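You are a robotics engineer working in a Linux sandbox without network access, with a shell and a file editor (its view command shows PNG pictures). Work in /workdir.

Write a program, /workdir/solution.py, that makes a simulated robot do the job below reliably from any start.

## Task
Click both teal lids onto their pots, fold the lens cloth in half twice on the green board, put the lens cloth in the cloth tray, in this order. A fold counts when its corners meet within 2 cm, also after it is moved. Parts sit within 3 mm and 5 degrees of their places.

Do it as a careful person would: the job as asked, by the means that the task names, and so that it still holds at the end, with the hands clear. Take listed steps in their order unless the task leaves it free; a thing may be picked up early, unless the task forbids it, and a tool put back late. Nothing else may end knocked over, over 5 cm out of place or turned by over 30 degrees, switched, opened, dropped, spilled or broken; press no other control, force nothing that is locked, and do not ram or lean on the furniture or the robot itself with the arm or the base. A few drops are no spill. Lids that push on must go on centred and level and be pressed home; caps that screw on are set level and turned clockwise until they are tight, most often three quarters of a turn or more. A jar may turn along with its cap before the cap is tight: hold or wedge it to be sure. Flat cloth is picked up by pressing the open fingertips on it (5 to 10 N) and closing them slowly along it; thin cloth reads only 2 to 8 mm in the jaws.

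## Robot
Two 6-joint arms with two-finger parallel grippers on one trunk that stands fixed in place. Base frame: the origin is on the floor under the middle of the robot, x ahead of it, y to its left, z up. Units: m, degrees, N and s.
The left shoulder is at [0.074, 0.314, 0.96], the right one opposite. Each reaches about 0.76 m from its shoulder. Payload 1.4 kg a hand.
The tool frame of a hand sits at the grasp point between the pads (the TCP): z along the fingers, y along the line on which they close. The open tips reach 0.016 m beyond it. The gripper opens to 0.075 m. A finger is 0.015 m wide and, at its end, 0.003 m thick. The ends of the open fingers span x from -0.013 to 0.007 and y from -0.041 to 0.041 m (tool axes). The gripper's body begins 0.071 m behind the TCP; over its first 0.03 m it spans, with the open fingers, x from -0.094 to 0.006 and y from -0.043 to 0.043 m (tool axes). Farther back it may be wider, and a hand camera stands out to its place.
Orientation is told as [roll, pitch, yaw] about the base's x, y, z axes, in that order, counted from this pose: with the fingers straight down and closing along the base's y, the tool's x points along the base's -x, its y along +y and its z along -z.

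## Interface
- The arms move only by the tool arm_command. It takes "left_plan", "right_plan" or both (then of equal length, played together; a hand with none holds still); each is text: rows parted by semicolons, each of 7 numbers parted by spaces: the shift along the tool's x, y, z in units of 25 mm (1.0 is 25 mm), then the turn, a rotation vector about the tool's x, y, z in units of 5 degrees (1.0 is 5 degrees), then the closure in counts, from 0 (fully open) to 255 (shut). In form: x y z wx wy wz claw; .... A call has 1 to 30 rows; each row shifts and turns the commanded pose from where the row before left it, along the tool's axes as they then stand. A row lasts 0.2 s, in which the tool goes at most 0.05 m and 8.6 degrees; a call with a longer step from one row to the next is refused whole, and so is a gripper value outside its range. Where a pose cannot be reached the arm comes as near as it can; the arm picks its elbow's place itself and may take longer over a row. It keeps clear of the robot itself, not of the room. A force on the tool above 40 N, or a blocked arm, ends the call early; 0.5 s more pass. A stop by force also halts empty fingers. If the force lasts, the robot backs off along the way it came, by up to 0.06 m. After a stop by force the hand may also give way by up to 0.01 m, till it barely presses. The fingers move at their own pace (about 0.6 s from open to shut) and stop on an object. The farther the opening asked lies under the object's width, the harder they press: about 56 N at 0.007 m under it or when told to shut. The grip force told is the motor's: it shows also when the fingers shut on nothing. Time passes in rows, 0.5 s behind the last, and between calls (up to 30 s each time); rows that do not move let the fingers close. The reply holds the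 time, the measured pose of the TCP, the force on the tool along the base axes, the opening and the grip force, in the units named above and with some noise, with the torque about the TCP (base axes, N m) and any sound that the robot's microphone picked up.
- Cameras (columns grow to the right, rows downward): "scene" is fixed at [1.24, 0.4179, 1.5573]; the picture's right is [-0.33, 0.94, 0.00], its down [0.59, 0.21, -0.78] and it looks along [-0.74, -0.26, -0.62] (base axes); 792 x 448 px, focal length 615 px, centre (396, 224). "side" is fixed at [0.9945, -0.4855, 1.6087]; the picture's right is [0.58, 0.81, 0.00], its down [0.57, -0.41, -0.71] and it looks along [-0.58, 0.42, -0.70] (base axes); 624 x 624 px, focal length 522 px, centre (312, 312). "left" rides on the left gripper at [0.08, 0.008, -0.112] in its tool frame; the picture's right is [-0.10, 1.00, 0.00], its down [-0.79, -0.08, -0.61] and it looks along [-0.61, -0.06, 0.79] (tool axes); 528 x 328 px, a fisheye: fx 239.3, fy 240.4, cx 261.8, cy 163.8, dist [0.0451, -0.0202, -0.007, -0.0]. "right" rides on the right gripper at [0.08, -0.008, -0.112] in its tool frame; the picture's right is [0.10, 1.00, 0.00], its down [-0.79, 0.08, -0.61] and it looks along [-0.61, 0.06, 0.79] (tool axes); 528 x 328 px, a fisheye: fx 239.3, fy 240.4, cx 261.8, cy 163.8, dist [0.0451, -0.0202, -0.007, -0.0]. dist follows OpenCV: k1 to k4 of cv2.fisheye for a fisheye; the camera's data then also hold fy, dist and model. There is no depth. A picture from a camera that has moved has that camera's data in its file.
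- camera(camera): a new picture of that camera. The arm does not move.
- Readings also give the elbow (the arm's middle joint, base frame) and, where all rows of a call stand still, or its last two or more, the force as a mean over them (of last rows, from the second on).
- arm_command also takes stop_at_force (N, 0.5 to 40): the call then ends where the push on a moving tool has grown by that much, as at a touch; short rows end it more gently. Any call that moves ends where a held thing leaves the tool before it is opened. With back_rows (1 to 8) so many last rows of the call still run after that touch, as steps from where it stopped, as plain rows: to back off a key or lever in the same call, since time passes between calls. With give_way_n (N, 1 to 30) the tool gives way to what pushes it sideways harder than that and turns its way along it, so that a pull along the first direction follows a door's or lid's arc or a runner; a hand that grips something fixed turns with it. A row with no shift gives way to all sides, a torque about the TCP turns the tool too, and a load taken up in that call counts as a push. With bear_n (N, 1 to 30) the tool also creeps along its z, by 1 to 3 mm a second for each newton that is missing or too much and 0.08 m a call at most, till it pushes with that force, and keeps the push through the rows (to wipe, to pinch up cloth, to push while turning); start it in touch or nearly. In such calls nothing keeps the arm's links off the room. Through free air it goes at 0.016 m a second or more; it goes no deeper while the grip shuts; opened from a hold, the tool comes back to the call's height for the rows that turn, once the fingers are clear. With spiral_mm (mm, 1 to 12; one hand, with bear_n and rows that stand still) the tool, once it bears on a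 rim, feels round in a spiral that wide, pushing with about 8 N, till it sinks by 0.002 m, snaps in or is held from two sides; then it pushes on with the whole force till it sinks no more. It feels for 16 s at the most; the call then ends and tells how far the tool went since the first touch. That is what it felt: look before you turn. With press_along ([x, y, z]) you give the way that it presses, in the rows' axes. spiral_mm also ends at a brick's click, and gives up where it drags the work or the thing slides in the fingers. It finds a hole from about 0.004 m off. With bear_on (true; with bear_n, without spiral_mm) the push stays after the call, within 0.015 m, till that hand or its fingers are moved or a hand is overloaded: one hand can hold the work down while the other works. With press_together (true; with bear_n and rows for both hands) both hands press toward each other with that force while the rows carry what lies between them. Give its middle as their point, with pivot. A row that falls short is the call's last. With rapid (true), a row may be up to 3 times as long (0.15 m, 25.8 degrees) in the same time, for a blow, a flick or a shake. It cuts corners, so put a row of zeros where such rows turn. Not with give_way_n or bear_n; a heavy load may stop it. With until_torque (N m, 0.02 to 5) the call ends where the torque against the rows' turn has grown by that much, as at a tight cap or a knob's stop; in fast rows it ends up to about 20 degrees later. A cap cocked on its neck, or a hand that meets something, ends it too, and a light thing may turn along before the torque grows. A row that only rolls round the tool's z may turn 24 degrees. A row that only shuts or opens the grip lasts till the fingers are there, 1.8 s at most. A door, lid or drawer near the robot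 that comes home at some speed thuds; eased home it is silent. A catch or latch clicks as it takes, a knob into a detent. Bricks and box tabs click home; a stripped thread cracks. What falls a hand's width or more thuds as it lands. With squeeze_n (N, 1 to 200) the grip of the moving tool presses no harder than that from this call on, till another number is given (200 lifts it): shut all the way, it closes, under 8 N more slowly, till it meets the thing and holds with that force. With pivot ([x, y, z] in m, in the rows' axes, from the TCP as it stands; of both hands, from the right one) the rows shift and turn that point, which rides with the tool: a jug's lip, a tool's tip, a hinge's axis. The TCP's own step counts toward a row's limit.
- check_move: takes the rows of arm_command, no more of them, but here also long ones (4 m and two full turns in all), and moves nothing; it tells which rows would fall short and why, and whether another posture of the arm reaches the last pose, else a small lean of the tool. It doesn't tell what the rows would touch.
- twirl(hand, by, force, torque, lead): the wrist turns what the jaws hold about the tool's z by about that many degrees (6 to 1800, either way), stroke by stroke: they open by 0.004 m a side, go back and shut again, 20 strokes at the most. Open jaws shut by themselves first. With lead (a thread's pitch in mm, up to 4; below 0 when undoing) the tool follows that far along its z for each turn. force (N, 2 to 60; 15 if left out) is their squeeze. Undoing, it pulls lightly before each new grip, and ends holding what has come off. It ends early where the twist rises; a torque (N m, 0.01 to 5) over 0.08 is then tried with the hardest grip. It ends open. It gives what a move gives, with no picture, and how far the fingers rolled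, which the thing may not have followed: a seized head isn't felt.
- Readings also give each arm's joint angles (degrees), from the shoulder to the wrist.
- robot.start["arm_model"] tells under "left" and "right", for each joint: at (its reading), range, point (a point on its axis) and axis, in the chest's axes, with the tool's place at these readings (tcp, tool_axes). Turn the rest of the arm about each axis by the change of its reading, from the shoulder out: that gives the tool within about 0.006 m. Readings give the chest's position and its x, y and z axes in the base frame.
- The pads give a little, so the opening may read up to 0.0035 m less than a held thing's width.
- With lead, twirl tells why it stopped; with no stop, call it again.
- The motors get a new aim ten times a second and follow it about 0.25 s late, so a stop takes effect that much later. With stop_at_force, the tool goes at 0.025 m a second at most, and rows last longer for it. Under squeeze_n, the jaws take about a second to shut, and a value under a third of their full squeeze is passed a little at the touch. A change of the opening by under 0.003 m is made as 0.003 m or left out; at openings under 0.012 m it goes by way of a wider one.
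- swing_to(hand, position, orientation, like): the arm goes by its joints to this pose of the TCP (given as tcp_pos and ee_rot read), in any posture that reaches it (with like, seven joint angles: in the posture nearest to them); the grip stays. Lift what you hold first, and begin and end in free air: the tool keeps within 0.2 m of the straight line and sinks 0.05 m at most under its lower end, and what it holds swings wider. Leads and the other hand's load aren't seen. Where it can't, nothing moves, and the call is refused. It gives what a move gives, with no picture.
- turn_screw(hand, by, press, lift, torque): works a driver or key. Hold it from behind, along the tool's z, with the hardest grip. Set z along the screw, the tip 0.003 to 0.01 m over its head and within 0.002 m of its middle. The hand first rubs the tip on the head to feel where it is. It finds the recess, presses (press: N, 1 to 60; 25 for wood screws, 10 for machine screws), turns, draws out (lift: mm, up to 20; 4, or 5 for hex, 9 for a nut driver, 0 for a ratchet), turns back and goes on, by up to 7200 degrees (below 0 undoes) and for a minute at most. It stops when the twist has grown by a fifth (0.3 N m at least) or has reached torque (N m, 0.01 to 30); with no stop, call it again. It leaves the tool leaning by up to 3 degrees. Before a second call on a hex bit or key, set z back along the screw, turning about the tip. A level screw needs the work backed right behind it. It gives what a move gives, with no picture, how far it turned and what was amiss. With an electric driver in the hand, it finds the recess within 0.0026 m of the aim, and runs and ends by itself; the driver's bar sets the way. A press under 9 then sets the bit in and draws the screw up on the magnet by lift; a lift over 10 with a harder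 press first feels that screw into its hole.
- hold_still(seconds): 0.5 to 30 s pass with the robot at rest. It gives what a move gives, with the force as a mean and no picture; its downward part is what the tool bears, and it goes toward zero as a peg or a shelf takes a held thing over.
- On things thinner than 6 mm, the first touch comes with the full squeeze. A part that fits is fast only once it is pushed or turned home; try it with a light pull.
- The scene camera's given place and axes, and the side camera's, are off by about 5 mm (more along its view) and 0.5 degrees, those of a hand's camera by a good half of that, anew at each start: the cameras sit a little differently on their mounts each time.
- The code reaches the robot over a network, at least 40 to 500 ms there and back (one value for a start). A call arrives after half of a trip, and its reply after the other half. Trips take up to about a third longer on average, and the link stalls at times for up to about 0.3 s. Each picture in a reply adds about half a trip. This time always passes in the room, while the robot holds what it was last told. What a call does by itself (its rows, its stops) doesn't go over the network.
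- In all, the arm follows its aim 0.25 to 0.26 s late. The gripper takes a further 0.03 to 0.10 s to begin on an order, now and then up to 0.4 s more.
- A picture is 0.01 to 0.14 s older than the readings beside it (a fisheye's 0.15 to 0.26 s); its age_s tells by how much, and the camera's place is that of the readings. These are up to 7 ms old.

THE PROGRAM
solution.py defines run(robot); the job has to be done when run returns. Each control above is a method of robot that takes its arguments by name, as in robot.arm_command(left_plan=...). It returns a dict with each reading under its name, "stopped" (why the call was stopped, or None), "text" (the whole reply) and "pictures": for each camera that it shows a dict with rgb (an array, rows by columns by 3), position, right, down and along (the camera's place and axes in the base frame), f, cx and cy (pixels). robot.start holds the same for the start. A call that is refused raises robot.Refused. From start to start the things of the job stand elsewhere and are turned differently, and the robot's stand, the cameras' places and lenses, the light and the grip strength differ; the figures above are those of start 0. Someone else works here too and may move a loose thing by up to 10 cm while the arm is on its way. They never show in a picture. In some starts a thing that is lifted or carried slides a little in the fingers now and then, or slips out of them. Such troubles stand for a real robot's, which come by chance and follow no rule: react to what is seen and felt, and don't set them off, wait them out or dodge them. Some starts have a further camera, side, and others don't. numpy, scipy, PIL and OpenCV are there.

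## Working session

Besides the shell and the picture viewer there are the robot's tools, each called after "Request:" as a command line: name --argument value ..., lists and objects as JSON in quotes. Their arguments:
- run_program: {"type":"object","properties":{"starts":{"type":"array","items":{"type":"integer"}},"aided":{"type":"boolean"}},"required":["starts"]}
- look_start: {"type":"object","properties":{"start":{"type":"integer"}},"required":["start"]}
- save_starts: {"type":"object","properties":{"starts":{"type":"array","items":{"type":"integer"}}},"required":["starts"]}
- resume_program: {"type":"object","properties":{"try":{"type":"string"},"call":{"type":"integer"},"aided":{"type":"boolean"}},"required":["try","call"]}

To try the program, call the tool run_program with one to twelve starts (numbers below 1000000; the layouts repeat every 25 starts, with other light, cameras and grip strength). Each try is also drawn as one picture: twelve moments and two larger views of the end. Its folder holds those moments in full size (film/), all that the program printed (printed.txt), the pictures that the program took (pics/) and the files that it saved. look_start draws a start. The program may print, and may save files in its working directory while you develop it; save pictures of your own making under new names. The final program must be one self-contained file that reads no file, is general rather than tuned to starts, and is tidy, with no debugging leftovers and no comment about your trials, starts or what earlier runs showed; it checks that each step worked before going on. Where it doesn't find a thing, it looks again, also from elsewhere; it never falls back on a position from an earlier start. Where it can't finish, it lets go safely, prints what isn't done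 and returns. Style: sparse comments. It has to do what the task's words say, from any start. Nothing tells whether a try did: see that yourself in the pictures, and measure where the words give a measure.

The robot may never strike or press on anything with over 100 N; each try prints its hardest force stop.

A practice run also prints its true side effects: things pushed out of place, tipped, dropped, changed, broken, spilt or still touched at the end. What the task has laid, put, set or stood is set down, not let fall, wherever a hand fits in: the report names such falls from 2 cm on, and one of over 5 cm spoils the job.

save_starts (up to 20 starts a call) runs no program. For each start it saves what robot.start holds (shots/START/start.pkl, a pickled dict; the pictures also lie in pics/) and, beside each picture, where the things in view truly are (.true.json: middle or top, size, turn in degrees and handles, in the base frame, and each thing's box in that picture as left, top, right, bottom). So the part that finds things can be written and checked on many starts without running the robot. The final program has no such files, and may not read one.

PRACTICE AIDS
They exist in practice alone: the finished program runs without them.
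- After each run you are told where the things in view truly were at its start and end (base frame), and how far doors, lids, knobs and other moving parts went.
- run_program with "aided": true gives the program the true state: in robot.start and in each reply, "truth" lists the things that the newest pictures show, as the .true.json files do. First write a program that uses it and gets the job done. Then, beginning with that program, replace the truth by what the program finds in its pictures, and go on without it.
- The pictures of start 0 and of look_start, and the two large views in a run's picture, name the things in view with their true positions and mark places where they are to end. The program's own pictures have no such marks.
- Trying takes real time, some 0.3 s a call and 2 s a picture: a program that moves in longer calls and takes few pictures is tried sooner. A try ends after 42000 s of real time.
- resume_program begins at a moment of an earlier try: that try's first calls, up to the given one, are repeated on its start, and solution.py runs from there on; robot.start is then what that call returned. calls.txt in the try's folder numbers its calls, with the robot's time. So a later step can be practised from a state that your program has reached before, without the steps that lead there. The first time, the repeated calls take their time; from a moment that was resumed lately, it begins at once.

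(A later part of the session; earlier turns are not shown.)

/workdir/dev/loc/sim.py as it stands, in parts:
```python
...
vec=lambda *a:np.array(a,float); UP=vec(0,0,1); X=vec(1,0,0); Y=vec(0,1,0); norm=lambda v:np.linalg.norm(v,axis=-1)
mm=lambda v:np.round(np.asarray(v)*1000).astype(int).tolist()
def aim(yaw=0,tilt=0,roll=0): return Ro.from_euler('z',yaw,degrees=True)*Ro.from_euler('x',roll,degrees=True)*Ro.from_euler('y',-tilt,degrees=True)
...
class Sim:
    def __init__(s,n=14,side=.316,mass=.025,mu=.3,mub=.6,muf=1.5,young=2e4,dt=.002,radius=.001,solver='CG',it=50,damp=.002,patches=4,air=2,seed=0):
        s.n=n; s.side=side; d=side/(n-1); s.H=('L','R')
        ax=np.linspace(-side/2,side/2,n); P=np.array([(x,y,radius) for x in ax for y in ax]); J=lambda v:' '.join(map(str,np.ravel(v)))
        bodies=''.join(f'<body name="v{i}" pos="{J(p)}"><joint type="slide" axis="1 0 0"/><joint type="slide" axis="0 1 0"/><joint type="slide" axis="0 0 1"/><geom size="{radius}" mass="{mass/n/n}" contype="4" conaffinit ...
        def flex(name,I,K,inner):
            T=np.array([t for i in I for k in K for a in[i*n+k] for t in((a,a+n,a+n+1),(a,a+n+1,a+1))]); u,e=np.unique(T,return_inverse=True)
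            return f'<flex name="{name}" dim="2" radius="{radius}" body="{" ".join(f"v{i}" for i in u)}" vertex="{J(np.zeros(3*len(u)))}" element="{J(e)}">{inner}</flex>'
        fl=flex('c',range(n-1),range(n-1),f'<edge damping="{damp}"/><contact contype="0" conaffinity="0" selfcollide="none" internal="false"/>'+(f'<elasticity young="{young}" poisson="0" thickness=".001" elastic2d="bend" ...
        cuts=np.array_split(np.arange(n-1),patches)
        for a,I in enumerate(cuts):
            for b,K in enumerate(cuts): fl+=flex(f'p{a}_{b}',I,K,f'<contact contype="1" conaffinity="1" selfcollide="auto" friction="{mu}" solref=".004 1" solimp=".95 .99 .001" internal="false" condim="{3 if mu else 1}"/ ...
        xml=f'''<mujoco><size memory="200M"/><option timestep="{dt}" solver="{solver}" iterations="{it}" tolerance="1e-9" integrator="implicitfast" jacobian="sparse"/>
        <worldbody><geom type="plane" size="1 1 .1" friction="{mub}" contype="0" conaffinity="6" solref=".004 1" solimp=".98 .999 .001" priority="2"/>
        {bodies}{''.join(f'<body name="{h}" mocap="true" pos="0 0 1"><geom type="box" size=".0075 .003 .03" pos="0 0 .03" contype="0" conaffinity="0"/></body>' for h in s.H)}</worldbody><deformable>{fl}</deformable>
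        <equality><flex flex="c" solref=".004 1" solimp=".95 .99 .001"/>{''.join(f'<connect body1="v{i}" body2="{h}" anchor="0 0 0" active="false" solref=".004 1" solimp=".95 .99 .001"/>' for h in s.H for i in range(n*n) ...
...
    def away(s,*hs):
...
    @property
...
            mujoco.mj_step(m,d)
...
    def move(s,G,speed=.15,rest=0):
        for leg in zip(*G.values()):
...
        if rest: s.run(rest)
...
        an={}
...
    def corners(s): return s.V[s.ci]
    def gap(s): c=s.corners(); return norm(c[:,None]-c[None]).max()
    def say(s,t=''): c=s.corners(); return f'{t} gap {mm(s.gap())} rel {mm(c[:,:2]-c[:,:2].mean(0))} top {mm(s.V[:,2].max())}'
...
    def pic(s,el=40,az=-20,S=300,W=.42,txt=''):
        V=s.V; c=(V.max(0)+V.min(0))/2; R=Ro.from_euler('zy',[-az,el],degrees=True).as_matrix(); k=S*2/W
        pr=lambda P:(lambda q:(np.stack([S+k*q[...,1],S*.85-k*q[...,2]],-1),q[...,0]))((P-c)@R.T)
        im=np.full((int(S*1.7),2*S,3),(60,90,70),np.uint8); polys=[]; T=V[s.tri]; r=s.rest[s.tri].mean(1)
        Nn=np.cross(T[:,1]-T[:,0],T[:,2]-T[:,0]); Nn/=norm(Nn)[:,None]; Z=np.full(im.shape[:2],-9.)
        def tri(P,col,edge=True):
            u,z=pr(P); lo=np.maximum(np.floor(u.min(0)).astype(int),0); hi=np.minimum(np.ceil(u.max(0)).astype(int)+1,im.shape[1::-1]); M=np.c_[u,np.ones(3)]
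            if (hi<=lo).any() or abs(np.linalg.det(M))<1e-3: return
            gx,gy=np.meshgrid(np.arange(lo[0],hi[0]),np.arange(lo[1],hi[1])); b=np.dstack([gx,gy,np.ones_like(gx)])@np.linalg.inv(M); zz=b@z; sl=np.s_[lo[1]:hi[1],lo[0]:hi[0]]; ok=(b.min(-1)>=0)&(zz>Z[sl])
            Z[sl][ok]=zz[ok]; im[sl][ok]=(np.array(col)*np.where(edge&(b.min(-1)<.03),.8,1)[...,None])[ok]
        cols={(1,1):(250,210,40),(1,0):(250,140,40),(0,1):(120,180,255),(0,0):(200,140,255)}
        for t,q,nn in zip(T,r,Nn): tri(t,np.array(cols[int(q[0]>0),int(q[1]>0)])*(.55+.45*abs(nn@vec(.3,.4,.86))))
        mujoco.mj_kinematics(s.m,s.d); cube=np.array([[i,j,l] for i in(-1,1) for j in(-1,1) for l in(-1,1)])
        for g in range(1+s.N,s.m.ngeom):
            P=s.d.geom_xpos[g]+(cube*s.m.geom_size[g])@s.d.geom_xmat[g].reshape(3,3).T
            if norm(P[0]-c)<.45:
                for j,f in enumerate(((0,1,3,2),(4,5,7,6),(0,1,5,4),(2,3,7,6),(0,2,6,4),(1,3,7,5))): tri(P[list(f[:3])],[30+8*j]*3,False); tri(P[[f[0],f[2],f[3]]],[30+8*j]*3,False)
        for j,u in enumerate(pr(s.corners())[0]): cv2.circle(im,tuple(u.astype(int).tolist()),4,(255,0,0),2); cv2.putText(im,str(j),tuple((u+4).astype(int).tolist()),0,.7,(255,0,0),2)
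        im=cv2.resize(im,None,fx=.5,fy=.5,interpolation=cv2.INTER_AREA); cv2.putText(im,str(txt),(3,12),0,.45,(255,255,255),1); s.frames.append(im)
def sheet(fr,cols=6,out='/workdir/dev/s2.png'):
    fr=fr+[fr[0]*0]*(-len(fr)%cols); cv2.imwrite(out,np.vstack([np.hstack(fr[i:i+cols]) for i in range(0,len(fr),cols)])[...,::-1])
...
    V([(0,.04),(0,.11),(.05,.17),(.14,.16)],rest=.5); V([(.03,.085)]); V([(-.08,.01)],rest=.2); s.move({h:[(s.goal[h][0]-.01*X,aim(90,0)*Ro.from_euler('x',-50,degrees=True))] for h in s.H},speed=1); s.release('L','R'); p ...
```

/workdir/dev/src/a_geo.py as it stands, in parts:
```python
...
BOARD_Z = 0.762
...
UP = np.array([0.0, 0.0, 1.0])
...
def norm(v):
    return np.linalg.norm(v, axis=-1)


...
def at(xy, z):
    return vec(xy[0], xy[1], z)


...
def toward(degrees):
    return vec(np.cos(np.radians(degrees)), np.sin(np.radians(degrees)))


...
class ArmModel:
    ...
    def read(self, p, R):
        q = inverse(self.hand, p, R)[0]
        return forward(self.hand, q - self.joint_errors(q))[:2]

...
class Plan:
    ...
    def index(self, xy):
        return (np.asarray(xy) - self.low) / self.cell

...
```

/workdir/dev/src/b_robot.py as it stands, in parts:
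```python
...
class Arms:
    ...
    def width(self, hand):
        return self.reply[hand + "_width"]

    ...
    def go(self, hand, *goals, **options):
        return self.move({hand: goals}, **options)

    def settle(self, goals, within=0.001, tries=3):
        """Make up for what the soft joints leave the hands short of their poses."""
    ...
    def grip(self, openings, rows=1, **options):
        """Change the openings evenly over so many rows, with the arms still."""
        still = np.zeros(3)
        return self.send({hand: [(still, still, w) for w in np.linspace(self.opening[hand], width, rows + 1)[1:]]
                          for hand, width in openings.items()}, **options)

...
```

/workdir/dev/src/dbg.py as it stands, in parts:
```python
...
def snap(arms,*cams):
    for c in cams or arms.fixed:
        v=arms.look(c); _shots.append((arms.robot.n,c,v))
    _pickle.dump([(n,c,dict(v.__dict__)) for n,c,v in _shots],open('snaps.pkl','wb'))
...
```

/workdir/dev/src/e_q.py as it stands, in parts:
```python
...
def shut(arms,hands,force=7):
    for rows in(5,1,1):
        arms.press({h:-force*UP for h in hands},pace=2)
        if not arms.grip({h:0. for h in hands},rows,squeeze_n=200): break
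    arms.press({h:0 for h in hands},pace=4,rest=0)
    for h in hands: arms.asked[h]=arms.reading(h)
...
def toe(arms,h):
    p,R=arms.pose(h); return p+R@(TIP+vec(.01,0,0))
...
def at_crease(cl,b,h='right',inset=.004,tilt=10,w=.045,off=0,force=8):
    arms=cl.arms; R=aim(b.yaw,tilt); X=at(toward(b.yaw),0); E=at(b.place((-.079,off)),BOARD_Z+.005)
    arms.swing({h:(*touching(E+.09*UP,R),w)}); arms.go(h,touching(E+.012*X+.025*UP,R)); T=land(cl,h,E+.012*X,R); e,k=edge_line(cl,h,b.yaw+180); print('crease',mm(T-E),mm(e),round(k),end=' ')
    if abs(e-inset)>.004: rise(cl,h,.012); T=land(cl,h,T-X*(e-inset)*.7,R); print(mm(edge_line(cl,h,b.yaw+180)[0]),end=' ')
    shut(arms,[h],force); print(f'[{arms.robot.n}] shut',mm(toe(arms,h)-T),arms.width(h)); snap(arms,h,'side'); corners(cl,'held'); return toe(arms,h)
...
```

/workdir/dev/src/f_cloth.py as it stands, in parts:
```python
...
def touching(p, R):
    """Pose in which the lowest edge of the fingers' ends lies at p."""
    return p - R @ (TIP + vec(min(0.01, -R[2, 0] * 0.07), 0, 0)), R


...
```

View /workdir/dev/s2.png

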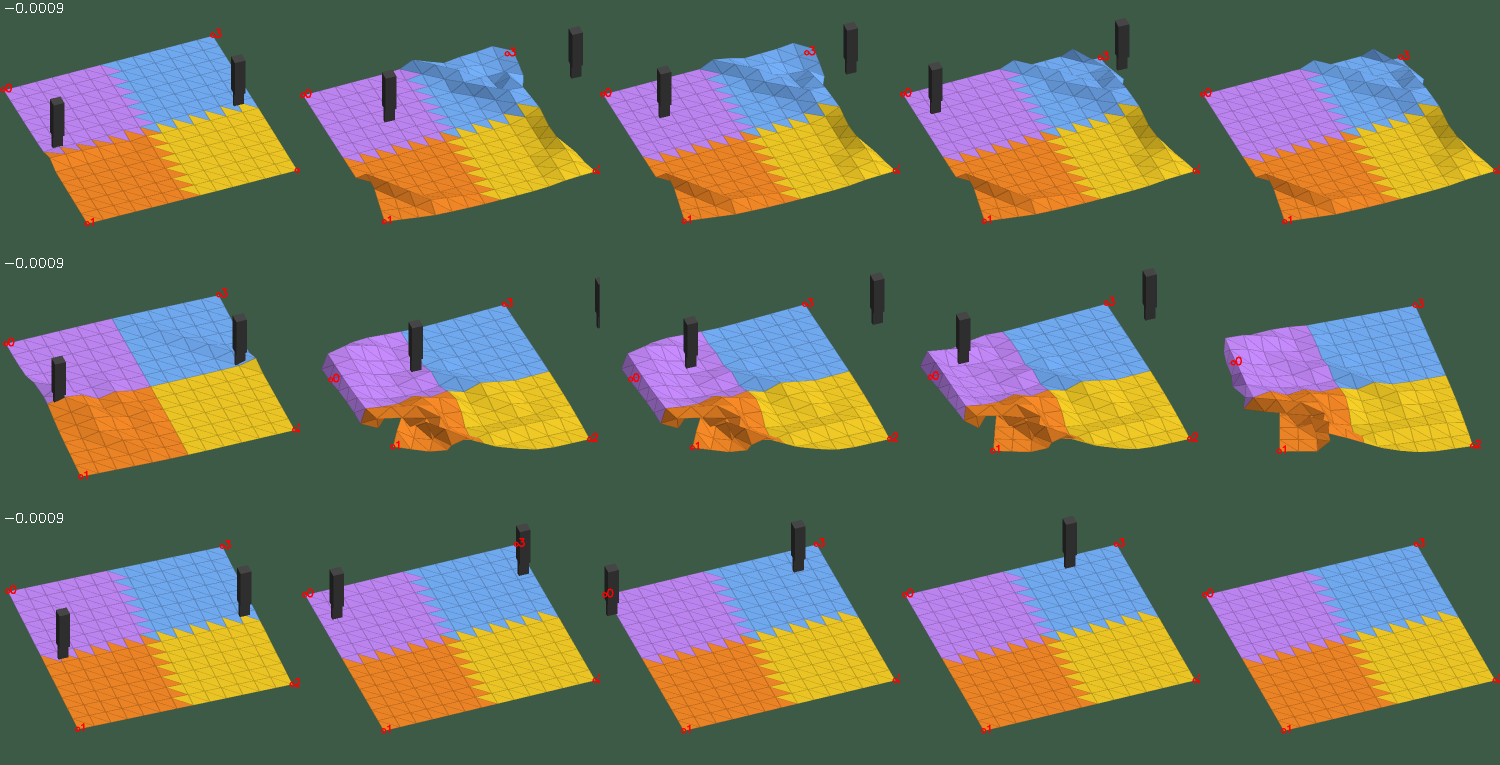

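```bash
cd /workdir/dev/loc; python3 - <<'E'
s=open('sim.py').read()
a=s.index("def hand_xml"); b=s.index("class Sim")
s=s[:a]+"import warnings; warnings.simplefilter('ignore'); mujoco.set_mju_user_warning(lambda m:None)\n"+s[b:]
s=s.replace("{''.join(hand_xml(h,muf) for h in s.H)}","""{''.join(f'<body name="{h}" mocap="true" pos="0 0 1"><geom type="box" size=".0075 .003 .03" pos="0 0 .03" contype="0" conaffinity="0"/></body>' for h in s.H)}""")
a=s.index("{''.join(f'<joint joint1"); b=s.index("    def corners(s)")
s=s[:a]+'''{''.join(f'<connect body1="v{i}" body2="{h}" anchor="0 0 0" active="false" solref=".004 1" solimp=".95 .99 .001"/>' for h in s.H for i in range(n*n))}</equality></mujoco>\'\'\'
        s.m=m=mujoco.MjModel.from_xml_string(xml); s.d=mujoco.MjData(m); s.N=n*n; m.dof_damping[:]=mass/s.N*air; s.e0={h:1+k*s.N for k,h in enumerate(s.H)}
        s.rest=P; s.tri=m.flex_elem.reshape(-1,3)[:2*(n-1)**2]; s.ci=[0,n*(n-1),n*n-1,n-1]; s.goal={}; s.frames=[]; s.rng=np.random.default_rng(seed); s.d.qpos[:]=s.rng.random(3*s.N)*2e-4; s.away(*s.H)
    def jump(s,h,p,R): k=s.H.index(h); s.d.mocap_pos[k]=p; s.d.mocap_quat[k]=np.roll(R.as_quat(),1); s.goal[h]=(np.array(p),R)
    def away(s,*hs):
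        for h in hs: s.d.eq_active[s.e0[h]:s.e0[h]+s.N]=0; s.jump(h,vec(0,0,2),aim())
    @property
    def V(s): return s.rest+s.d.qpos.reshape(-1,3)
    def run(s,T,G={},anch=None):
        m,d=s.m,s.d; K=max(1,int(T/m.opt.timestep)); A=dict(s.goal); B={h:(*G[h],A[h][1])[:2] for h in G}; t=np.arange(1,K+1)/K
        W={s.H.index(h):(A[h][0]+np.outer(t,B[h][0]-A[h][0]),np.roll((A[h][1]*Ro.from_rotvec(np.outer(t,(A[h][1].inv()*B[h][1]).as_rotvec()))).as_quat(),1,1)) for h in G}
        if anch: e=list(anch); a0=m.eq_data[e,3:6].copy(); a1=np.array(list(anch.values()))
        for i in range(K):
            for k,(p,q) in W.items(): d.mocap_pos[k]=p[i]; d.mocap_quat[k]=q[i]
            if anch: m.eq_data[e,3:6]=a0+(a1-a0)*t[i]
            mujoco.mj_step(m,d)
        s.goal.update(B)
    def move(s,G,speed=.15,rest=0):
        for leg in zip(*G.values()):
            g=dict(zip(G,leg)); T=max(max(norm(x[0]-s.goal[h][0])/speed,0 if len(x)<2 else np.degrees((s.goal[h][1].inv()*x[1]).magnitude())/45) for h,x in g.items()); s.run(max(T,.05),g)
        if rest: s.run(rest)
    def fix(s,h,vs):
        p,R=s.goal[h]
        for v in vs: e=s.e0[h]+v; s.m.eq_data[e,:3]=0; s.m.eq_data[e,3:6]=R.inv().apply(s.V[v]-p); s.d.eq_active[e]=1
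    def ridge(s,G):
        """G: hand -> (R, [(vertex on +y side, vertex on -y side, vertices between)])"""
        an={}
        for h,(R,L) in G.items():
            V=s.V; p=np.mean([V[a]+V[b] for a,b,_ in L],0)/2; p[2]=.002; s.jump(h,p,R)
            for a,b,mid in L:
                s.fix(h,[a,b,*mid]); c=R.inv().apply((V[a]+V[b])/2-p); d=s.side/(s.n-1); ya=np.sign(R.inv().apply(V[a]-V[b])[1]); half=d/2*(len(mid)-1)
                an[s.e0[h]+a]=c+Y*.002*ya; an[s.e0[h]+b]=c-Y*.002*ya
                for v in mid: an[s.e0[h]+v]=c+R.inv().apply(UP)*(d*d-half**2)**.5+Y*half*np.sign(R.inv().apply(V[v]-p)[1])
        s.run(.5,anch=an)
        for h,(R,L) in G.items():
            for a,b,mid in L:
                if len(mid)>1: s.d.eq_active[[s.e0[h]+v for v in mid]]=0
    def release(s,*hs): s.away(*hs); s.run(.7)
    def i(s,a,b): return a*s.n+b
'''+s[b:]
s=s.replace("patches=4","patches=4,air=2,seed=0")
a=s.index("    def state(s)"); b=s.index("    def pic(")
s=s[:a]+"    def load(s,q): s.away(*s.H); s.d.qpos[:]=q; s.d.qvel[:]=0\n"+s[b:]
a=s.index("def fold1")
s=s[:a]+'''def mids(n): return ((n//2-1,n//2+1,[n//2]) if n%2 else (n//2-2,n//2+1,[n//2-1,n//2]))
def fold1(s,pics=False):
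    a,b,m=mids(s.n); s.ridge({h:(aim(90),[(s.i(a,j),s.i(b,j),[s.i(k,j) for k in m])]) for h,j in(('L',s.n-2),('R',1))}); S=s.goal['L'][0][1]
    def V(pts,**k): s.move({h:[(vec(x,g*S,z),) for x,z in pts] for h,g in(('L',1),('R',-1))},**k); pics and s.pic()
    V([(0,.04),(0,.11),(.05,.17),(.14,.16)],rest=.5); V([(.03,.085)]); V([(-.08,.01)],rest=.2); s.move({h:[(s.goal[h][0]-.01*X,aim(90,0)*Ro.from_euler('x',-50,degrees=True))] for h in s.H},speed=1); s.release('L','R'); pics and s.pic()
'''
open('sim.py','w').write(s)
E
cat > t1.py <<'E'
from sim import *
fr=[]
for k in (dict(young=1e4),dict(n=13,young=1e4),dict(young=3e3),dict(n=13,young=3e3)):
    t=time.time(); s=Sim(**k); fold1(s,pics=True); print(k,mm(s.corners()),mm(s.V[:,2].max()),round(s.d.time,1),round(time.time()-t),s.d.ncon); fr+=s.frames
sheet(fr,4)
E
timeout 550 python3 t1.py 2>&1 | grep -v -E "^WARNING|^Element|^$" | tail
```

```text
{'young': 10000.0} [[-158, -158, 1], [158, -158, 1], [158, 158, 1], [-158, 158, 1]] 1 6.3 4 196
{'n': 13, 'young': 10000.0} [[-158, -158, 1], [158, -158, 1], [158, 158, 1], [-158, 158, 1]] 1 2.1 8 169
{'young': 3000.0} [[-158, -158, 1], [158, -158, 1], [158, 158, 1], [-158, 158, 1]] 1 6.3 5 196
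{'n': 13, 'young': 3000.0} [[-158, -158, 1], [158, -158, 1], [158, 158, 1], [-158, 158, 1]] 1 2.1 7 169
```

View /workdir/dev/s2.png

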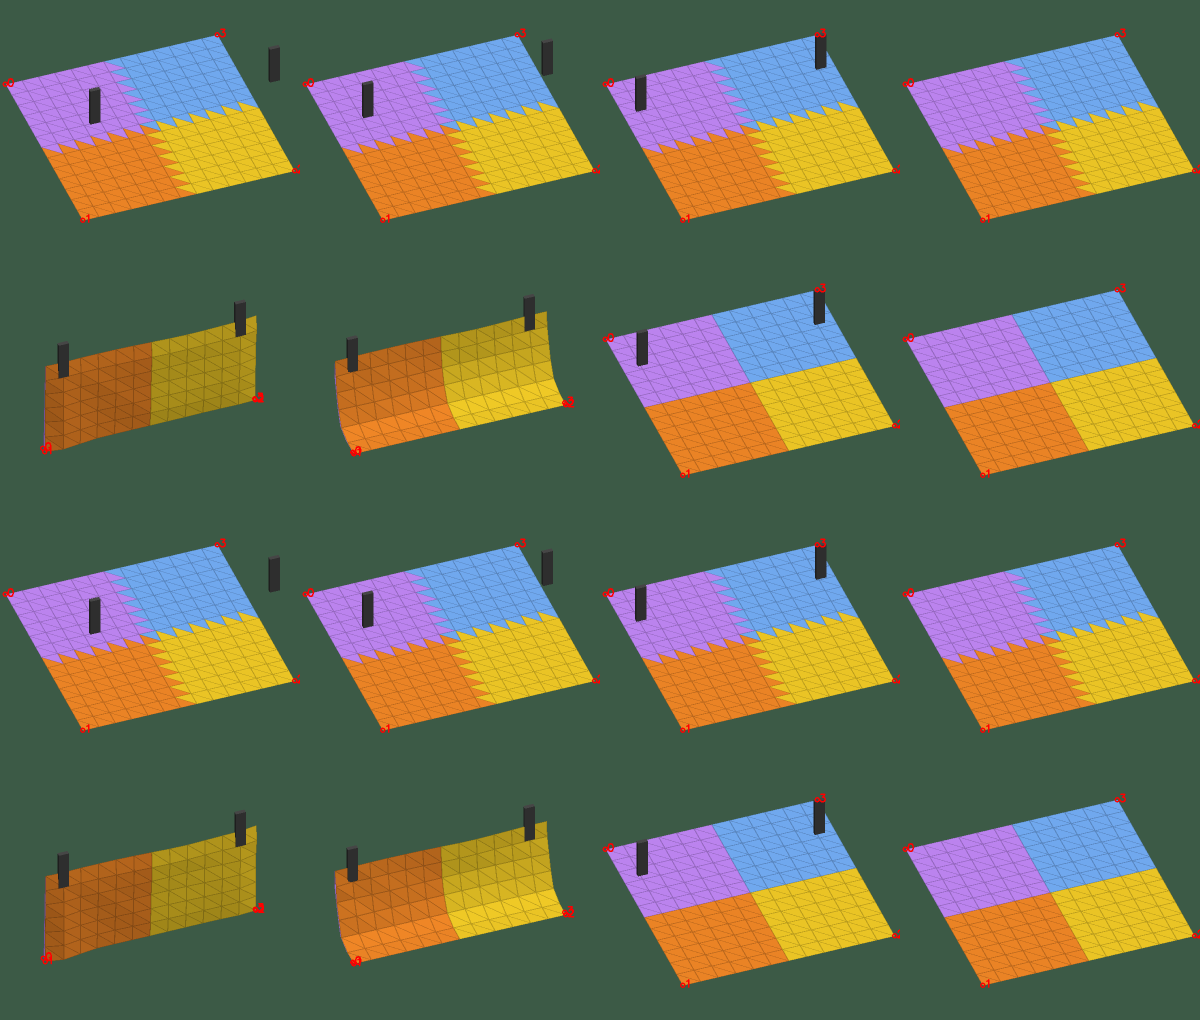

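```bash
cd /workdir/dev/loc; sed -i 's/friction="{mu}" solref=".004 1" solimp=".95 .99 .001"/friction="{mu}" solref="{cref} 1" solimp=".9 .95 .001"/; s/patches=4,air=2/cref=.01,patches=4,air=2/' sim.py
cat > par.py <<'E'
from sim import *
import multiprocessing as mp, os
def par(f,args,cols=6,out='/workdir/dev/s2.png'):
    fr=[]
    with mp.Pool(2) as p:
        for txt,F in p.imap(f,args): print(txt,flush=True); fr+=F
    if fr: sheet(fr,cols,out)
E
cat > t1.py <<'E'
from par import *
def f(k):
    t=time.time(); s=Sim(**{'young':1e4,**k}); fold1(s,pics=True); return f'{k} {mm(s.corners())} {mm(s.V[:,2].max())} {round(s.d.time,1)} {round(time.time()-t)} {s.d.ncon}',s.frames[-2:]
par(f,[dict(n=13,damp=0),dict(n=13,solver='Newton',it=20),dict(n=13,dt=.001),dict(n=13,mu=0),dict(damp=0,young=0),dict(solver='Newton',it=20)],4)
E
timeout 550 python3 t1.py 2>&1 | grep -v -E "^WARNING|^Element|^$" | tail
```

```text
{'n': 13, 'damp': 0} [[41, -158, 1], [40, -158, 3], [40, 158, 3], [40, 158, 1]] 5 6.6 15 563
{'n': 13, 'solver': 'Newton', 'it': 20} [[41, -158, 1], [40, -157, 3], [40, 159, 3], [40, 159, 1]] 5 6.6 193 676
{'n': 13, 'dt': 0.001} [[41, -158, 1], [40, -158, 3], [40, 158, 3], [40, 158, 1]] 5 6.6 28 634
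{'n': 13, 'mu': 0} [[41, -158, 1], [41, -158, 3], [40, 158, 3], [41, 158, 1]] 4 6.6 11 767
{'damp': 0, 'young': 0} [[-158, -158, 1], [158, -158, 1], [158, 158, 1], [-158, 158, 1]] 1 6.3 5 196
{'solver': 'Newton', 'it': 20} [[31, -158, 1], [9, -134, 5], [34, 158, 3], [30, 158, 1]] 23 6.6 215 731
```

```bash
cd /workdir/dev/loc; sed -i 's/damp=.002/damp=0/' sim.py; python3 - <<'E'
s=open('sim.py').read()
s=s.replace("        s.run(.5,anch=an)\n","""        e=list(an); a0=s.m.eq_data[e,3:6].copy(); a1=np.array(list(an.values()))
        for t in(.04,.15,.35,.65,1): s.run(.1,anch=dict(zip(e,a0+(a1-a0)*vec(t,t,(1-(1-t)**2)**.5))))
""")
open('sim.py','w').write(s)
E
cat > t1.py <<'E'
from par import *
def f(k):
    t=time.time(); s=Sim(**{'young':1e4,**k}); fold1(s,pics=True); return f'{k} {mm(s.corners())} {mm(s.V[:,2].max())} {round(s.d.time,1)} {round(time.time()-t)} {s.d.ncon}',s.frames[-2:]
par(f,[dict(n=13,young=4e4),dict(n=13,young=1e5),dict(n=14),dict(n=14,young=4e4),dict(n=15,young=4e4),dict(n=17,young=4e4)],4)
E
timeout 550 python3 t1.py 2>&1 | grep -v -E "^WARNING|^Element|^$" | tail; cd ../../runs; ls 041_start4/pics | tail -12
```

```text
{'n': 13, 'young': 40000.0} [[41, -157, 1], [40, -157, 3], [40, 159, 3], [40, 158, 1]] 5 6.6 15 630
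{'n': 13, 'young': 100000.0} [[392, -1678, 5346], [384, -1668, 5346], [423, -1645, 5377], [412, -1631, 5377]] 5402 6.6 26 2945
{'n': 14} [[-158, -158, 1], [158, -158, 1], [158, 158, 1], [-158, 158, 1]] 1 5.5 8 196
{'n': 14, 'young': 40000.0} [[-158, -158, 1], [158, -158, 1], [158, 158, 1], [-158, 158, 1]] 1 6.0 7 196
{'n': 15, 'young': 40000.0} [[21038, 11276, 96799], [21069, 11272, 96824], [21051, 11295, 96784], [21063, 11271, 96785]] 96871 6.6 28 3276
{'n': 17, 'young': 40000.0} [[48, -157, 1], [50, -139, 3], [48, 156, 3], [48, 158, 1]] 28 6.6 25 471
095_left.json
095_left.png
100_scene.json
100_scene.png
115_scene.json
115_scene.png
116_scene.json
116_scene.png
117_side.json
117_side.png
119_left.json
119_left.png
```

```bash
cd /workdir/dev; ls ../runs/070_start4/pics | grep png | tr '\n' ' '; cat ../runs/070_start4/printed.txt | cut -c1-200; tail -3 ../runs/070_start4/solution.py; python3 - <<'E'
import cv2,glob,numpy as np
fs=sorted(glob.glob('/workdir/runs/070_start4/pics/*right.png'))[-3:]+sorted(glob.glob('/workdir/runs/041_start4/pics/*left.png'))[-3:]
ims=[cv2.imread(f) for f in fs]; print(fs)
ims+=[ims[0]*0]*(6-len(ims))
cv2.imwrite('s1.png',np.vstack([np.hstack(ims[:3]),np.hstack(ims[3:])]))
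E
```

```text
103_scene.png 113_right.png 121_right.png 128_right.png 129_side.png 131_scene.png 133_scene.png 135_scene.png 137_scene.png 138_side.png 140_scene.png 142_scene.png 143_scene.png 147_scene.png 148_side.png 149_scene.png 150_side.png crease [12, 1, 1] 14 0 1 [23] shut [0, 0, 0] 0.0024
held [[-12, 154, 0], [-10, 155, -1], [12, -156, -1], [8, -154, 0]] z 2
hang [[17, -6, 6], [1, -2, -6], [2, -4, -8], [-21, 11, 10]] z 11
[39] t195 quarter GAP 49 rel [[21, 8], [4, -3], [2, -6], [-28, 2]] open 0.26 top 24
[44] t202 quarter GAP 49 rel [[21, 8], [4, -3], [2, -6], [-28, 2]] open 0.27 top 23
box [188, 163] at [-66, 4] yaw -29.6 fill 0.91
    note(cl,'quarter'); arms.grip({h:.018},3); arms.go(h,L(G+.03*D+.025*UP),L(G+.03*D+.09*UP),step=.025); arms.park(h); note(cl,'quarter','scene','side'); seen_box(cl)
def run(robot):
    arms,board=begin(robot); cl=Cloth(arms,board); b=true_box(cl); P=at_crease(cl,b); tent_c(cl,b,P)
['/workdir/runs/070_start4/pics/113_right.png', '/workdir/runs/070_start4/pics/121_right.png', '/workdir/runs/070_start4/pics/128_right.png', '/workdir/runs/041_start4/pics/000_left.png', '/workdir/runs/041_start4/pics/095_left.png', '/workdir/runs/041_start4/pics/119_left.png']
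```

View /workdir/dev/s1.png

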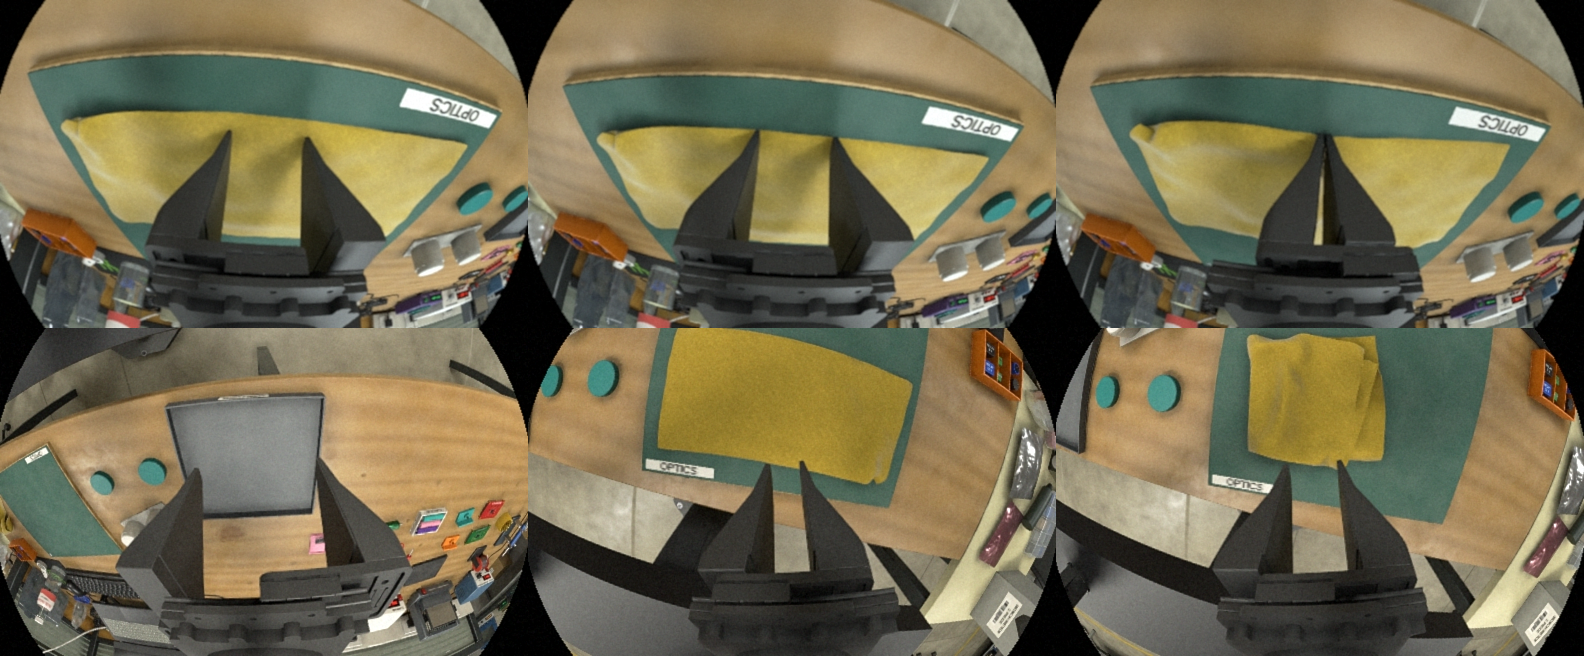

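```bash
cd /workdir/dev/loc; cat > half.py <<'E'
from par import *
def half(seed=0,**k):
    s=Sim(**{'n':13,'young':3e4,'seed':seed,**k}); P=s.rest.copy(); V=P.copy(); V[:,0]=np.abs(P[:,0]); V[:,2]+=np.where(P[:,0]>1e-6,.0022,0); s.d.qpos[:]+=(V-P).ravel(); s.run(.3); return s
def tentc(s,pitch=0,H=.2,pics=True,shake=0,turn=0,speed=.15):
    S=lambda:pics and s.pic(); s.ridge({'R':(aim(0,10),[(s.i(6,7),s.i(6,5),[s.i(6,6)])])}); P=s.goal['R'][0]; A=lambda t,y=0:aim(y,10-t)
    s.move({'R':[(P+.05*UP,A(pitch*.3)),(P+.11*UP+.02*X,A(pitch*.8))]},speed=speed); S(); s.move({'R':[(P+.21*UP+.04*X,A(pitch)),(P+max(.21,H)*UP+.04*X-.13*Y,A(pitch,turn))]},rest=.5,speed=speed); G=P+.04*X-.13*Y
    for _ in range(shake): s.move({'R':[(G+(H+.04)*UP,),(G+H*UP,)]},speed=.5)
    s.move({'R':[(G+H*UP,)]},rest=.3); S(); t=s.say('hang'); s.move({'R':[(G+.01*UP+1.3*H*Y,)]}); s.release('R'); S(); return t+' | '+s.say()
E
cat > t2.py <<'E'
from half import *
def f(k):
    k=dict(k); m=k.pop('m',{}); s=half(**m); return f'{m} {k} '+tentc(s,**k),s.frames
par(f,[dict(),dict(pitch=35,H=.24),dict(m=dict(mu=.1)),dict(m=dict(young=1e4))],6)
E
time timeout 550 python3 t2.py 2>&1 | grep -v -E "^WARNING|^Element|^$" | tail
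```

```text
{} {} hang gap 447 rel [[-158, -158], [158, -158], [158, 158], [-158, 158]] top 1 |  gap 447 rel [[-158, -158], [158, -158], [158, 158], [-158, 158]] top 1
{} {'pitch': 35, 'H': 0.24} hang gap 447 rel [[-158, -158], [158, -158], [158, 158], [-158, 158]] top 1 |  gap 447 rel [[-158, -158], [158, -158], [158, 158], [-158, 158]] top 1
{'mu': 0.1} {} hang gap 447 rel [[-158, -158], [158, -158], [158, 158], [-158, 158]] top 1 |  gap 447 rel [[-158, -158], [158, -158], [158, 158], [-158, 158]] top 1
{'young': 10000.0} {} hang gap 447 rel [[-158, -158], [158, -158], [158, 158], [-158, 158]] top 1 |  gap 447 rel [[-158, -158], [158, -158], [158, 158], [-158, 158]] top 1
real	0m18.433s
user	0m29.977s
sys	0m0.161s
```

View /workdir/dev/s2.png

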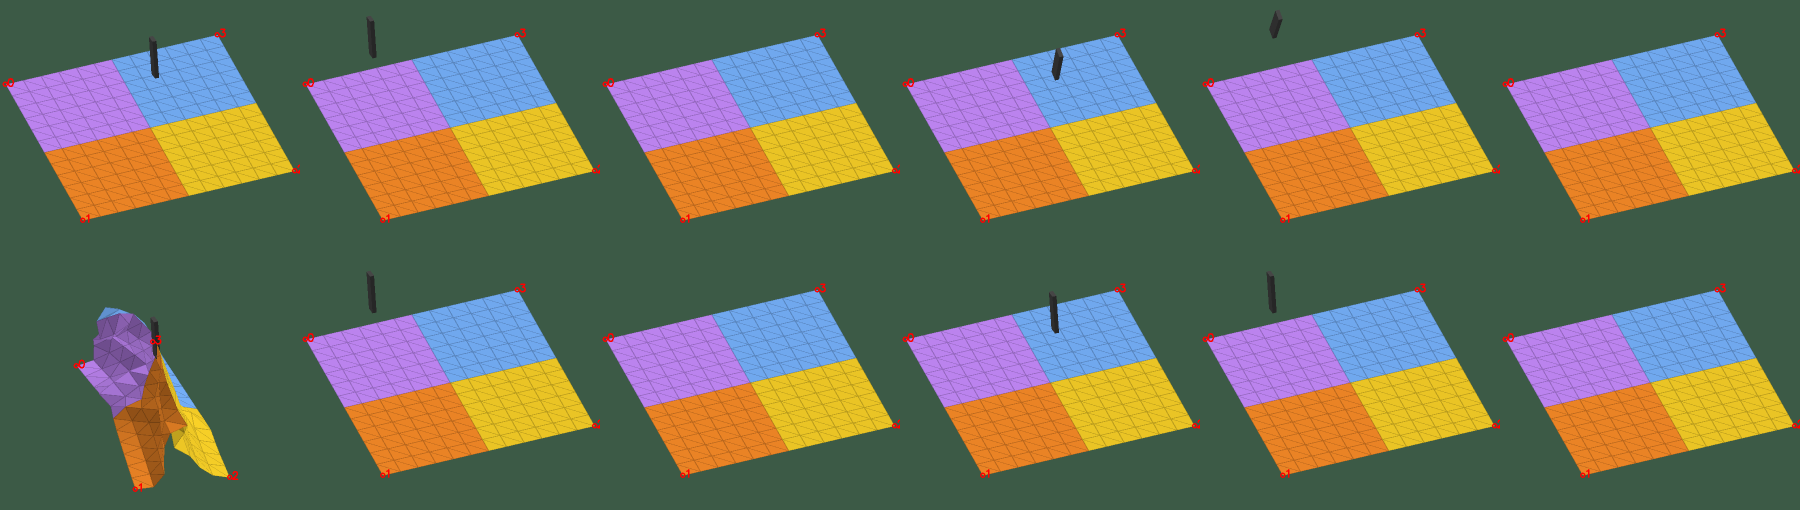

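```bash
cd /workdir/dev; sed -i 's/T-X\*(e-inset)\*.7,R)/T-X*(e-inset),R)/' src/e_q.py; ./x 'b=true_box(cl); P=at_crease(cl,b,tilt=10,inset=.004); diamond(cl,b,P,tilt=10,pitch=25,pull=.5)'
```

```text
built
```

Request:
resume_program --try "041_start4" --call 80 --aided true

```text
start 4: the program ran to its end; ended at 206 s after 43 calls; force stops 0; side effects: none; picture: runs/073_start4/film.png
truly, at the start (base frame, m): lens pad holder middle [0.509, 0.213, 0.774], turned 112.0 degrees; teal lid middle [0.382, 0.276, 0.756], turned -100.0 degrees; teal lid middle [0.393, 0.153, 0.756], turned -74.0 degrees; lens cloth middle [0.418, -0.41, 0.772], its own corners [[0.516, -0.393, 0.751], [0.463, -0.47, 0.752], [0.437, -0.455, 0.792], [0.312, -0.302, 0.751]], 30% lying open; green board top [0.468, -0.102, 0.762], turned -84.0 degrees; cloth tray top [0.385, 0.45, 0.754], turned -92.0 degrees; cloth tray middle [0.385, 0.45, 0.76], turned -92.0 degrees; green board middle [0.468, -0.102, 0.756], turned -84.0 degrees; memory chip middle [0.604, 0.594, 0.757], turned -90.0 degrees; microchip middle [0.604, 0.646, 0.757], turned -90.0 degrees
truly, at the end (base frame, m): lens pad holder middle [0.509, 0.213, 0.774], turned 112.0 degrees; teal lid middle [0.382, 0.276, 0.756], turned -100.0 degrees; teal lid middle [0.393, 0.153, 0.756], turned -74.0 degrees; lens cloth middle [0.444, -0.074, 0.774], its own corners [[0.43, -0.163, 0.763], [0.46, -0.17, 0.763], [0.472, -0.172, 0.763], [0.482, -0.167, 0.763]], 22% lying open; green board top [0.468, -0.102, 0.762], turned -84.0 degrees; cloth tray top [0.385, 0.45, 0.754], turned -92.0 degrees; cloth tray middle [0.385, 0.45, 0.76], turned -92.0 degrees; antistatic bag middle [0.33,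 -0.66, 0.761], turned -100.0 degrees; relay middle [0.599, -0.396, 0.765], turned -82.0 degrees; antistatic bag middle [0.5, -0.635, 0.77], turned -78.0 degrees; terminal block middle [0.607, -0.438, 0.76], turned -82.0 degrees; capacitor middle [0.614, -0.479, 0.77], turned -82.0 degrees; open parts tray middle [0.625, -0.435, 0.767], turned -82.0 degrees; relay middle [0.635, -0.391, 0.765], turned -82.0 degrees; green board middle [0.468, -0.102, 0.756], turned -84.0 degrees; terminal block middle [0.639, -0.433, 0.76], turned -82.0 degrees
crease [13, 2, 1] 14 0 2 [20] shut [0, 0, 0] 0.0024
held [[-11, 154, 0], [-9, 155, -1], [11, -156, -1], [7, -153, 0]] z 2
up [[-16, 1, 1], [-1, -3, -2], [4, 1, -4], [13, 1, 4]] z 62
hang [[-10, 3, 1], [-2, -2, -3], [2, 1, -4], [9, -1, 5]] z 59
[41] t205 quarter GAP 52 rel [[-31, 5], [-1, -2], [11, -4], [21, 1]] open 0.22 top 28
box [160, 170] at [-24, 30] yaw -31.5 fill 0.84
```

```bash
cd /workdir/dev; LAST=10 PX=260 python3 z.py 073 5 340 0.42
```

```text
(no output)
```

View /workdir/dev/s1.png

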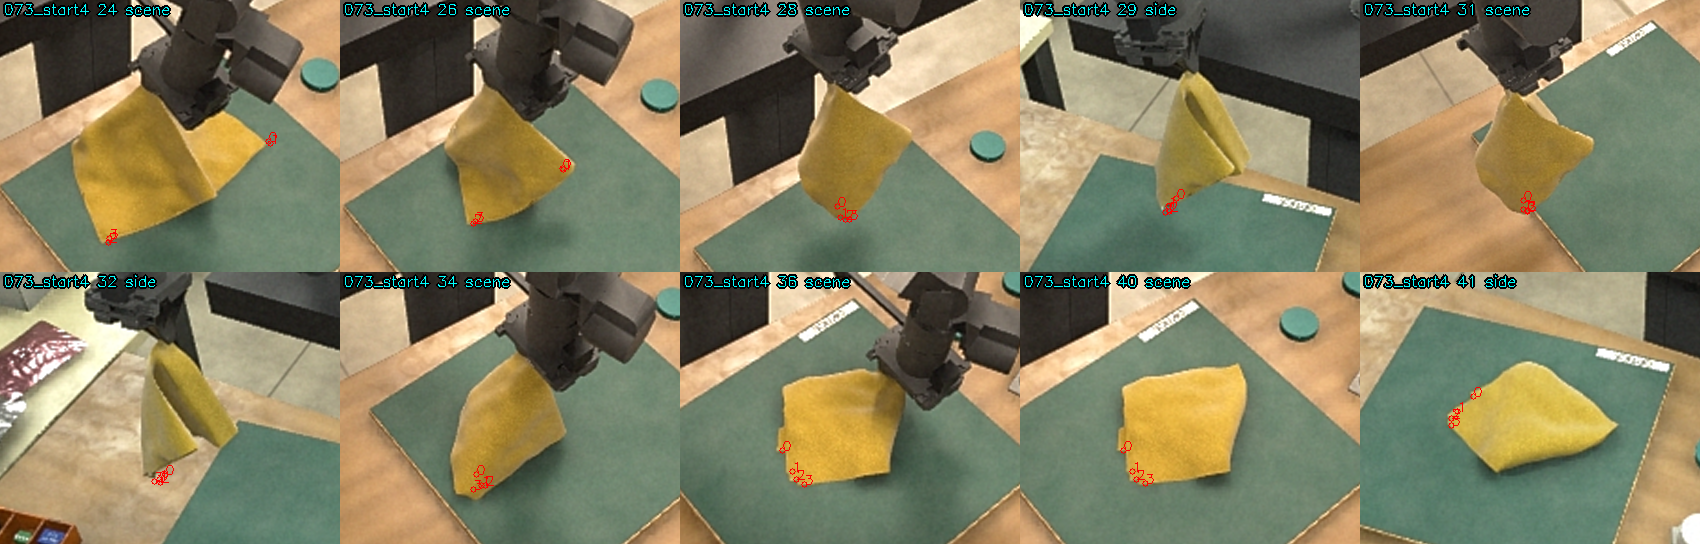

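```bash
cd /workdir/dev; cat >> src/e_q.py <<'E'
def prime(cl,b,P,h='right',tilt=10,up=.04,w=.03):
    arms=cl.arms; P=at(P,BOARD_Z); R=aim(b.yaw,tilt)
    if up: arms.go(h,touching(P+up*UP,R),step=.015,rest=1); snap(arms,'scene'); arms.go(h,touching(P+.008*UP,R),step=.015)
    arms.grip({h:w},2); arms.go(h,touching(P+.07*UP,R),step=.02,rest=1); snap(arms,'scene'); corners(cl,'primed')
def on_ridge(cl,b,P,h='right',tilt=22,inset=.012,w=.055,force=0,high=.006,twist=0):
    arms=cl.arms; R=aim(b.yaw+twist,tilt); G=at(P[:2]+toward(b.yaw)*(.158-inset),BOARD_Z)
    arms.go(h,(*touching(G+.07*UP,R),w),touching(G+.03*UP,R),rest=1); snap(arms,h); arms.settle({h:touching(G+.025*UP,R)},.001,2); arms.go(h,touching(G+high*UP,R),step=.008,rest=1); snap(arms,h)
    if force: shut(arms,[h],force)
    else: arms.grip({h:0.},5,squeeze_n=200)
    print(f'[{arms.robot.n}] ridge',mm(toe(arms,h)-G),arms.width(h)); snap(arms,h); corners(cl,'held'); return toe(arms,h)
E
./x 'b=true_box(cl); P=at_crease(cl,b,tilt=10,inset=.004); prime(cl,b,P); P=on_ridge(cl,b,P); tent(cl,b,P)'
```

```text
built
```

Request:
resume_program --try "041_start4" --call 80 --aided true

```text
start 4: the program ran to its end; ended at 220 s after 54 calls; force stops 0; side effects: none; picture: runs/074_start4/film.png
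truly, at the start (base frame, m): lens pad holder middle [0.509, 0.213, 0.774], turned 112.0 degrees; teal lid middle [0.382, 0.276, 0.756], turned -100.0 degrees; teal lid middle [0.393, 0.153, 0.756], turned -74.0 degrees; lens cloth middle [0.418, -0.41, 0.772], its own corners [[0.516, -0.393, 0.751], [0.463, -0.47, 0.752], [0.437, -0.455, 0.792], [0.312, -0.302, 0.751]], 30% lying open; green board top [0.468, -0.102, 0.762], turned -84.0 degrees; cloth tray top [0.385, 0.45, 0.754], turned -92.0 degrees; cloth tray middle [0.385, 0.45, 0.76], turned -92.0 degrees; green board middle [0.468, -0.102, 0.756], turned -84.0 degrees; memory chip middle [0.604, 0.594, 0.757], turned -90.0 degrees; microchip middle [0.604, 0.646, 0.757], turned -90.0 degrees
truly, at the end (base frame, m): lens pad holder middle [0.509, 0.213, 0.774], turned 112.0 degrees; teal lid middle [0.382, 0.276, 0.756], turned -100.0 degrees; teal lid middle [0.393, 0.153, 0.756], turned -74.0 degrees; lens cloth middle [0.442, -0.08, 0.77], its own corners [[0.519, -0.125, 0.765], [0.505, -0.128, 0.764], [0.53, -0.141, 0.763], [0.534, -0.12, 0.763]], 26% lying open; green board top [0.468, -0.102, 0.762], turned -84.0 degrees; cloth tray top [0.385, 0.45, 0.754], turned -92.0 degrees; cloth tray middle [0.385, 0.45, 0.76], turned -92.0 degrees; antistatic bag middle [0.33, -0.66, 0.761], turned -100.0 degrees; relay middle [0.599, -0.396, 0.765], turned -82.0 degrees; antistatic bag middle [0.5, -0.635, 0.77], turned -78.0 degrees; terminal block middle [0.607, -0.438, 0.76], turned -82.0 degrees; capacitor middle [0.614, -0.479, 0.77], turned -82.0 degrees; open parts tray middle [0.625, -0.435, 0.767], turned -82.0 degrees; green board middle [0.468, -0.102, 0.756], turned -84.0 degrees; relay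 middle [0.635, -0.391, 0.765], turned -82.0 degrees; terminal block middle [0.639, -0.433, 0.76], turned -82.0 degrees
crease [12, 1, 1] 14 0 3 [21] shut [-1, 1, 0] 0.002
held [[-12, 154, 0], [-10, 155, -1], [13, -156, -1], [9, -154, 0]] z 2
primed [[-11, 150, 0], [-9, 150, -1], [12, -152, -1], [8, -149, 0]] z 2
[36] ridge [3, -2, 8] 0.0031
held [[-2, 128, 0], [-9, 129, 0], [1, -137, 0], [10, -119, 0]] z 1
hang [[1, -2, -1], [-39, 5, 7], [22, 4, -12], [18, -8, 7]] z 71
[47] t212 quarter GAP 30 rel [[-2, 6], [-17, 4], [6, -16], [12, 6]] open 0.24 top 36
[52] t219 quarter GAP 30 rel [[-3, 4], [-17, 1], [8, -12], [12, 9]] open 0.26 top 29
box [168, 176] at [-29, 24] yaw 13.9 fill 0.93
```

```bash
cd /workdir/dev; LAST=12 PX=260 python3 z.py 074 6 300 0.42
```

```text
(no output)
```

View /workdir/dev/s1.png

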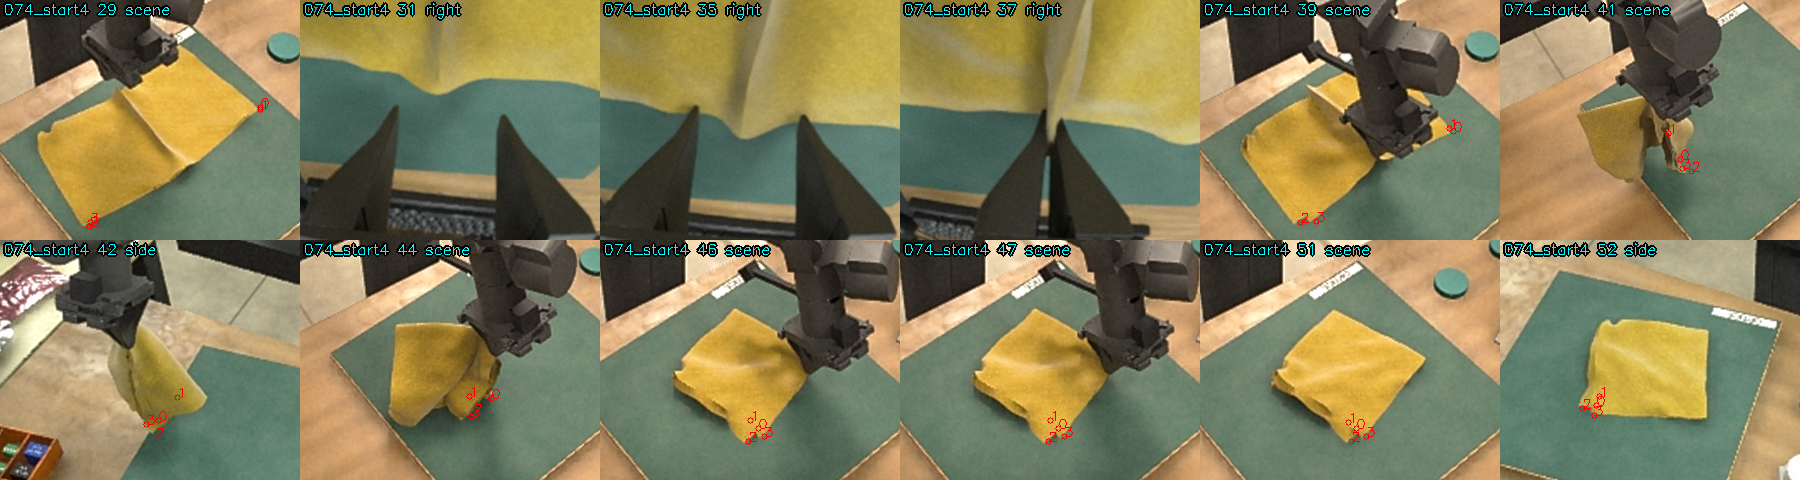

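```bash
cd /workdir/dev; ./x 'b=true_box(cl); P=at_crease(cl,b,tilt=10,inset=.004); prime(cl,b,P,up=.085,w=.014); P=on_ridge(cl,b,P,inset=.07,tilt=10,high=.008); tent(cl,b,P,end=(-.03,.1),H=.18,tilt=10,run=.24)'
```

```text
built
```

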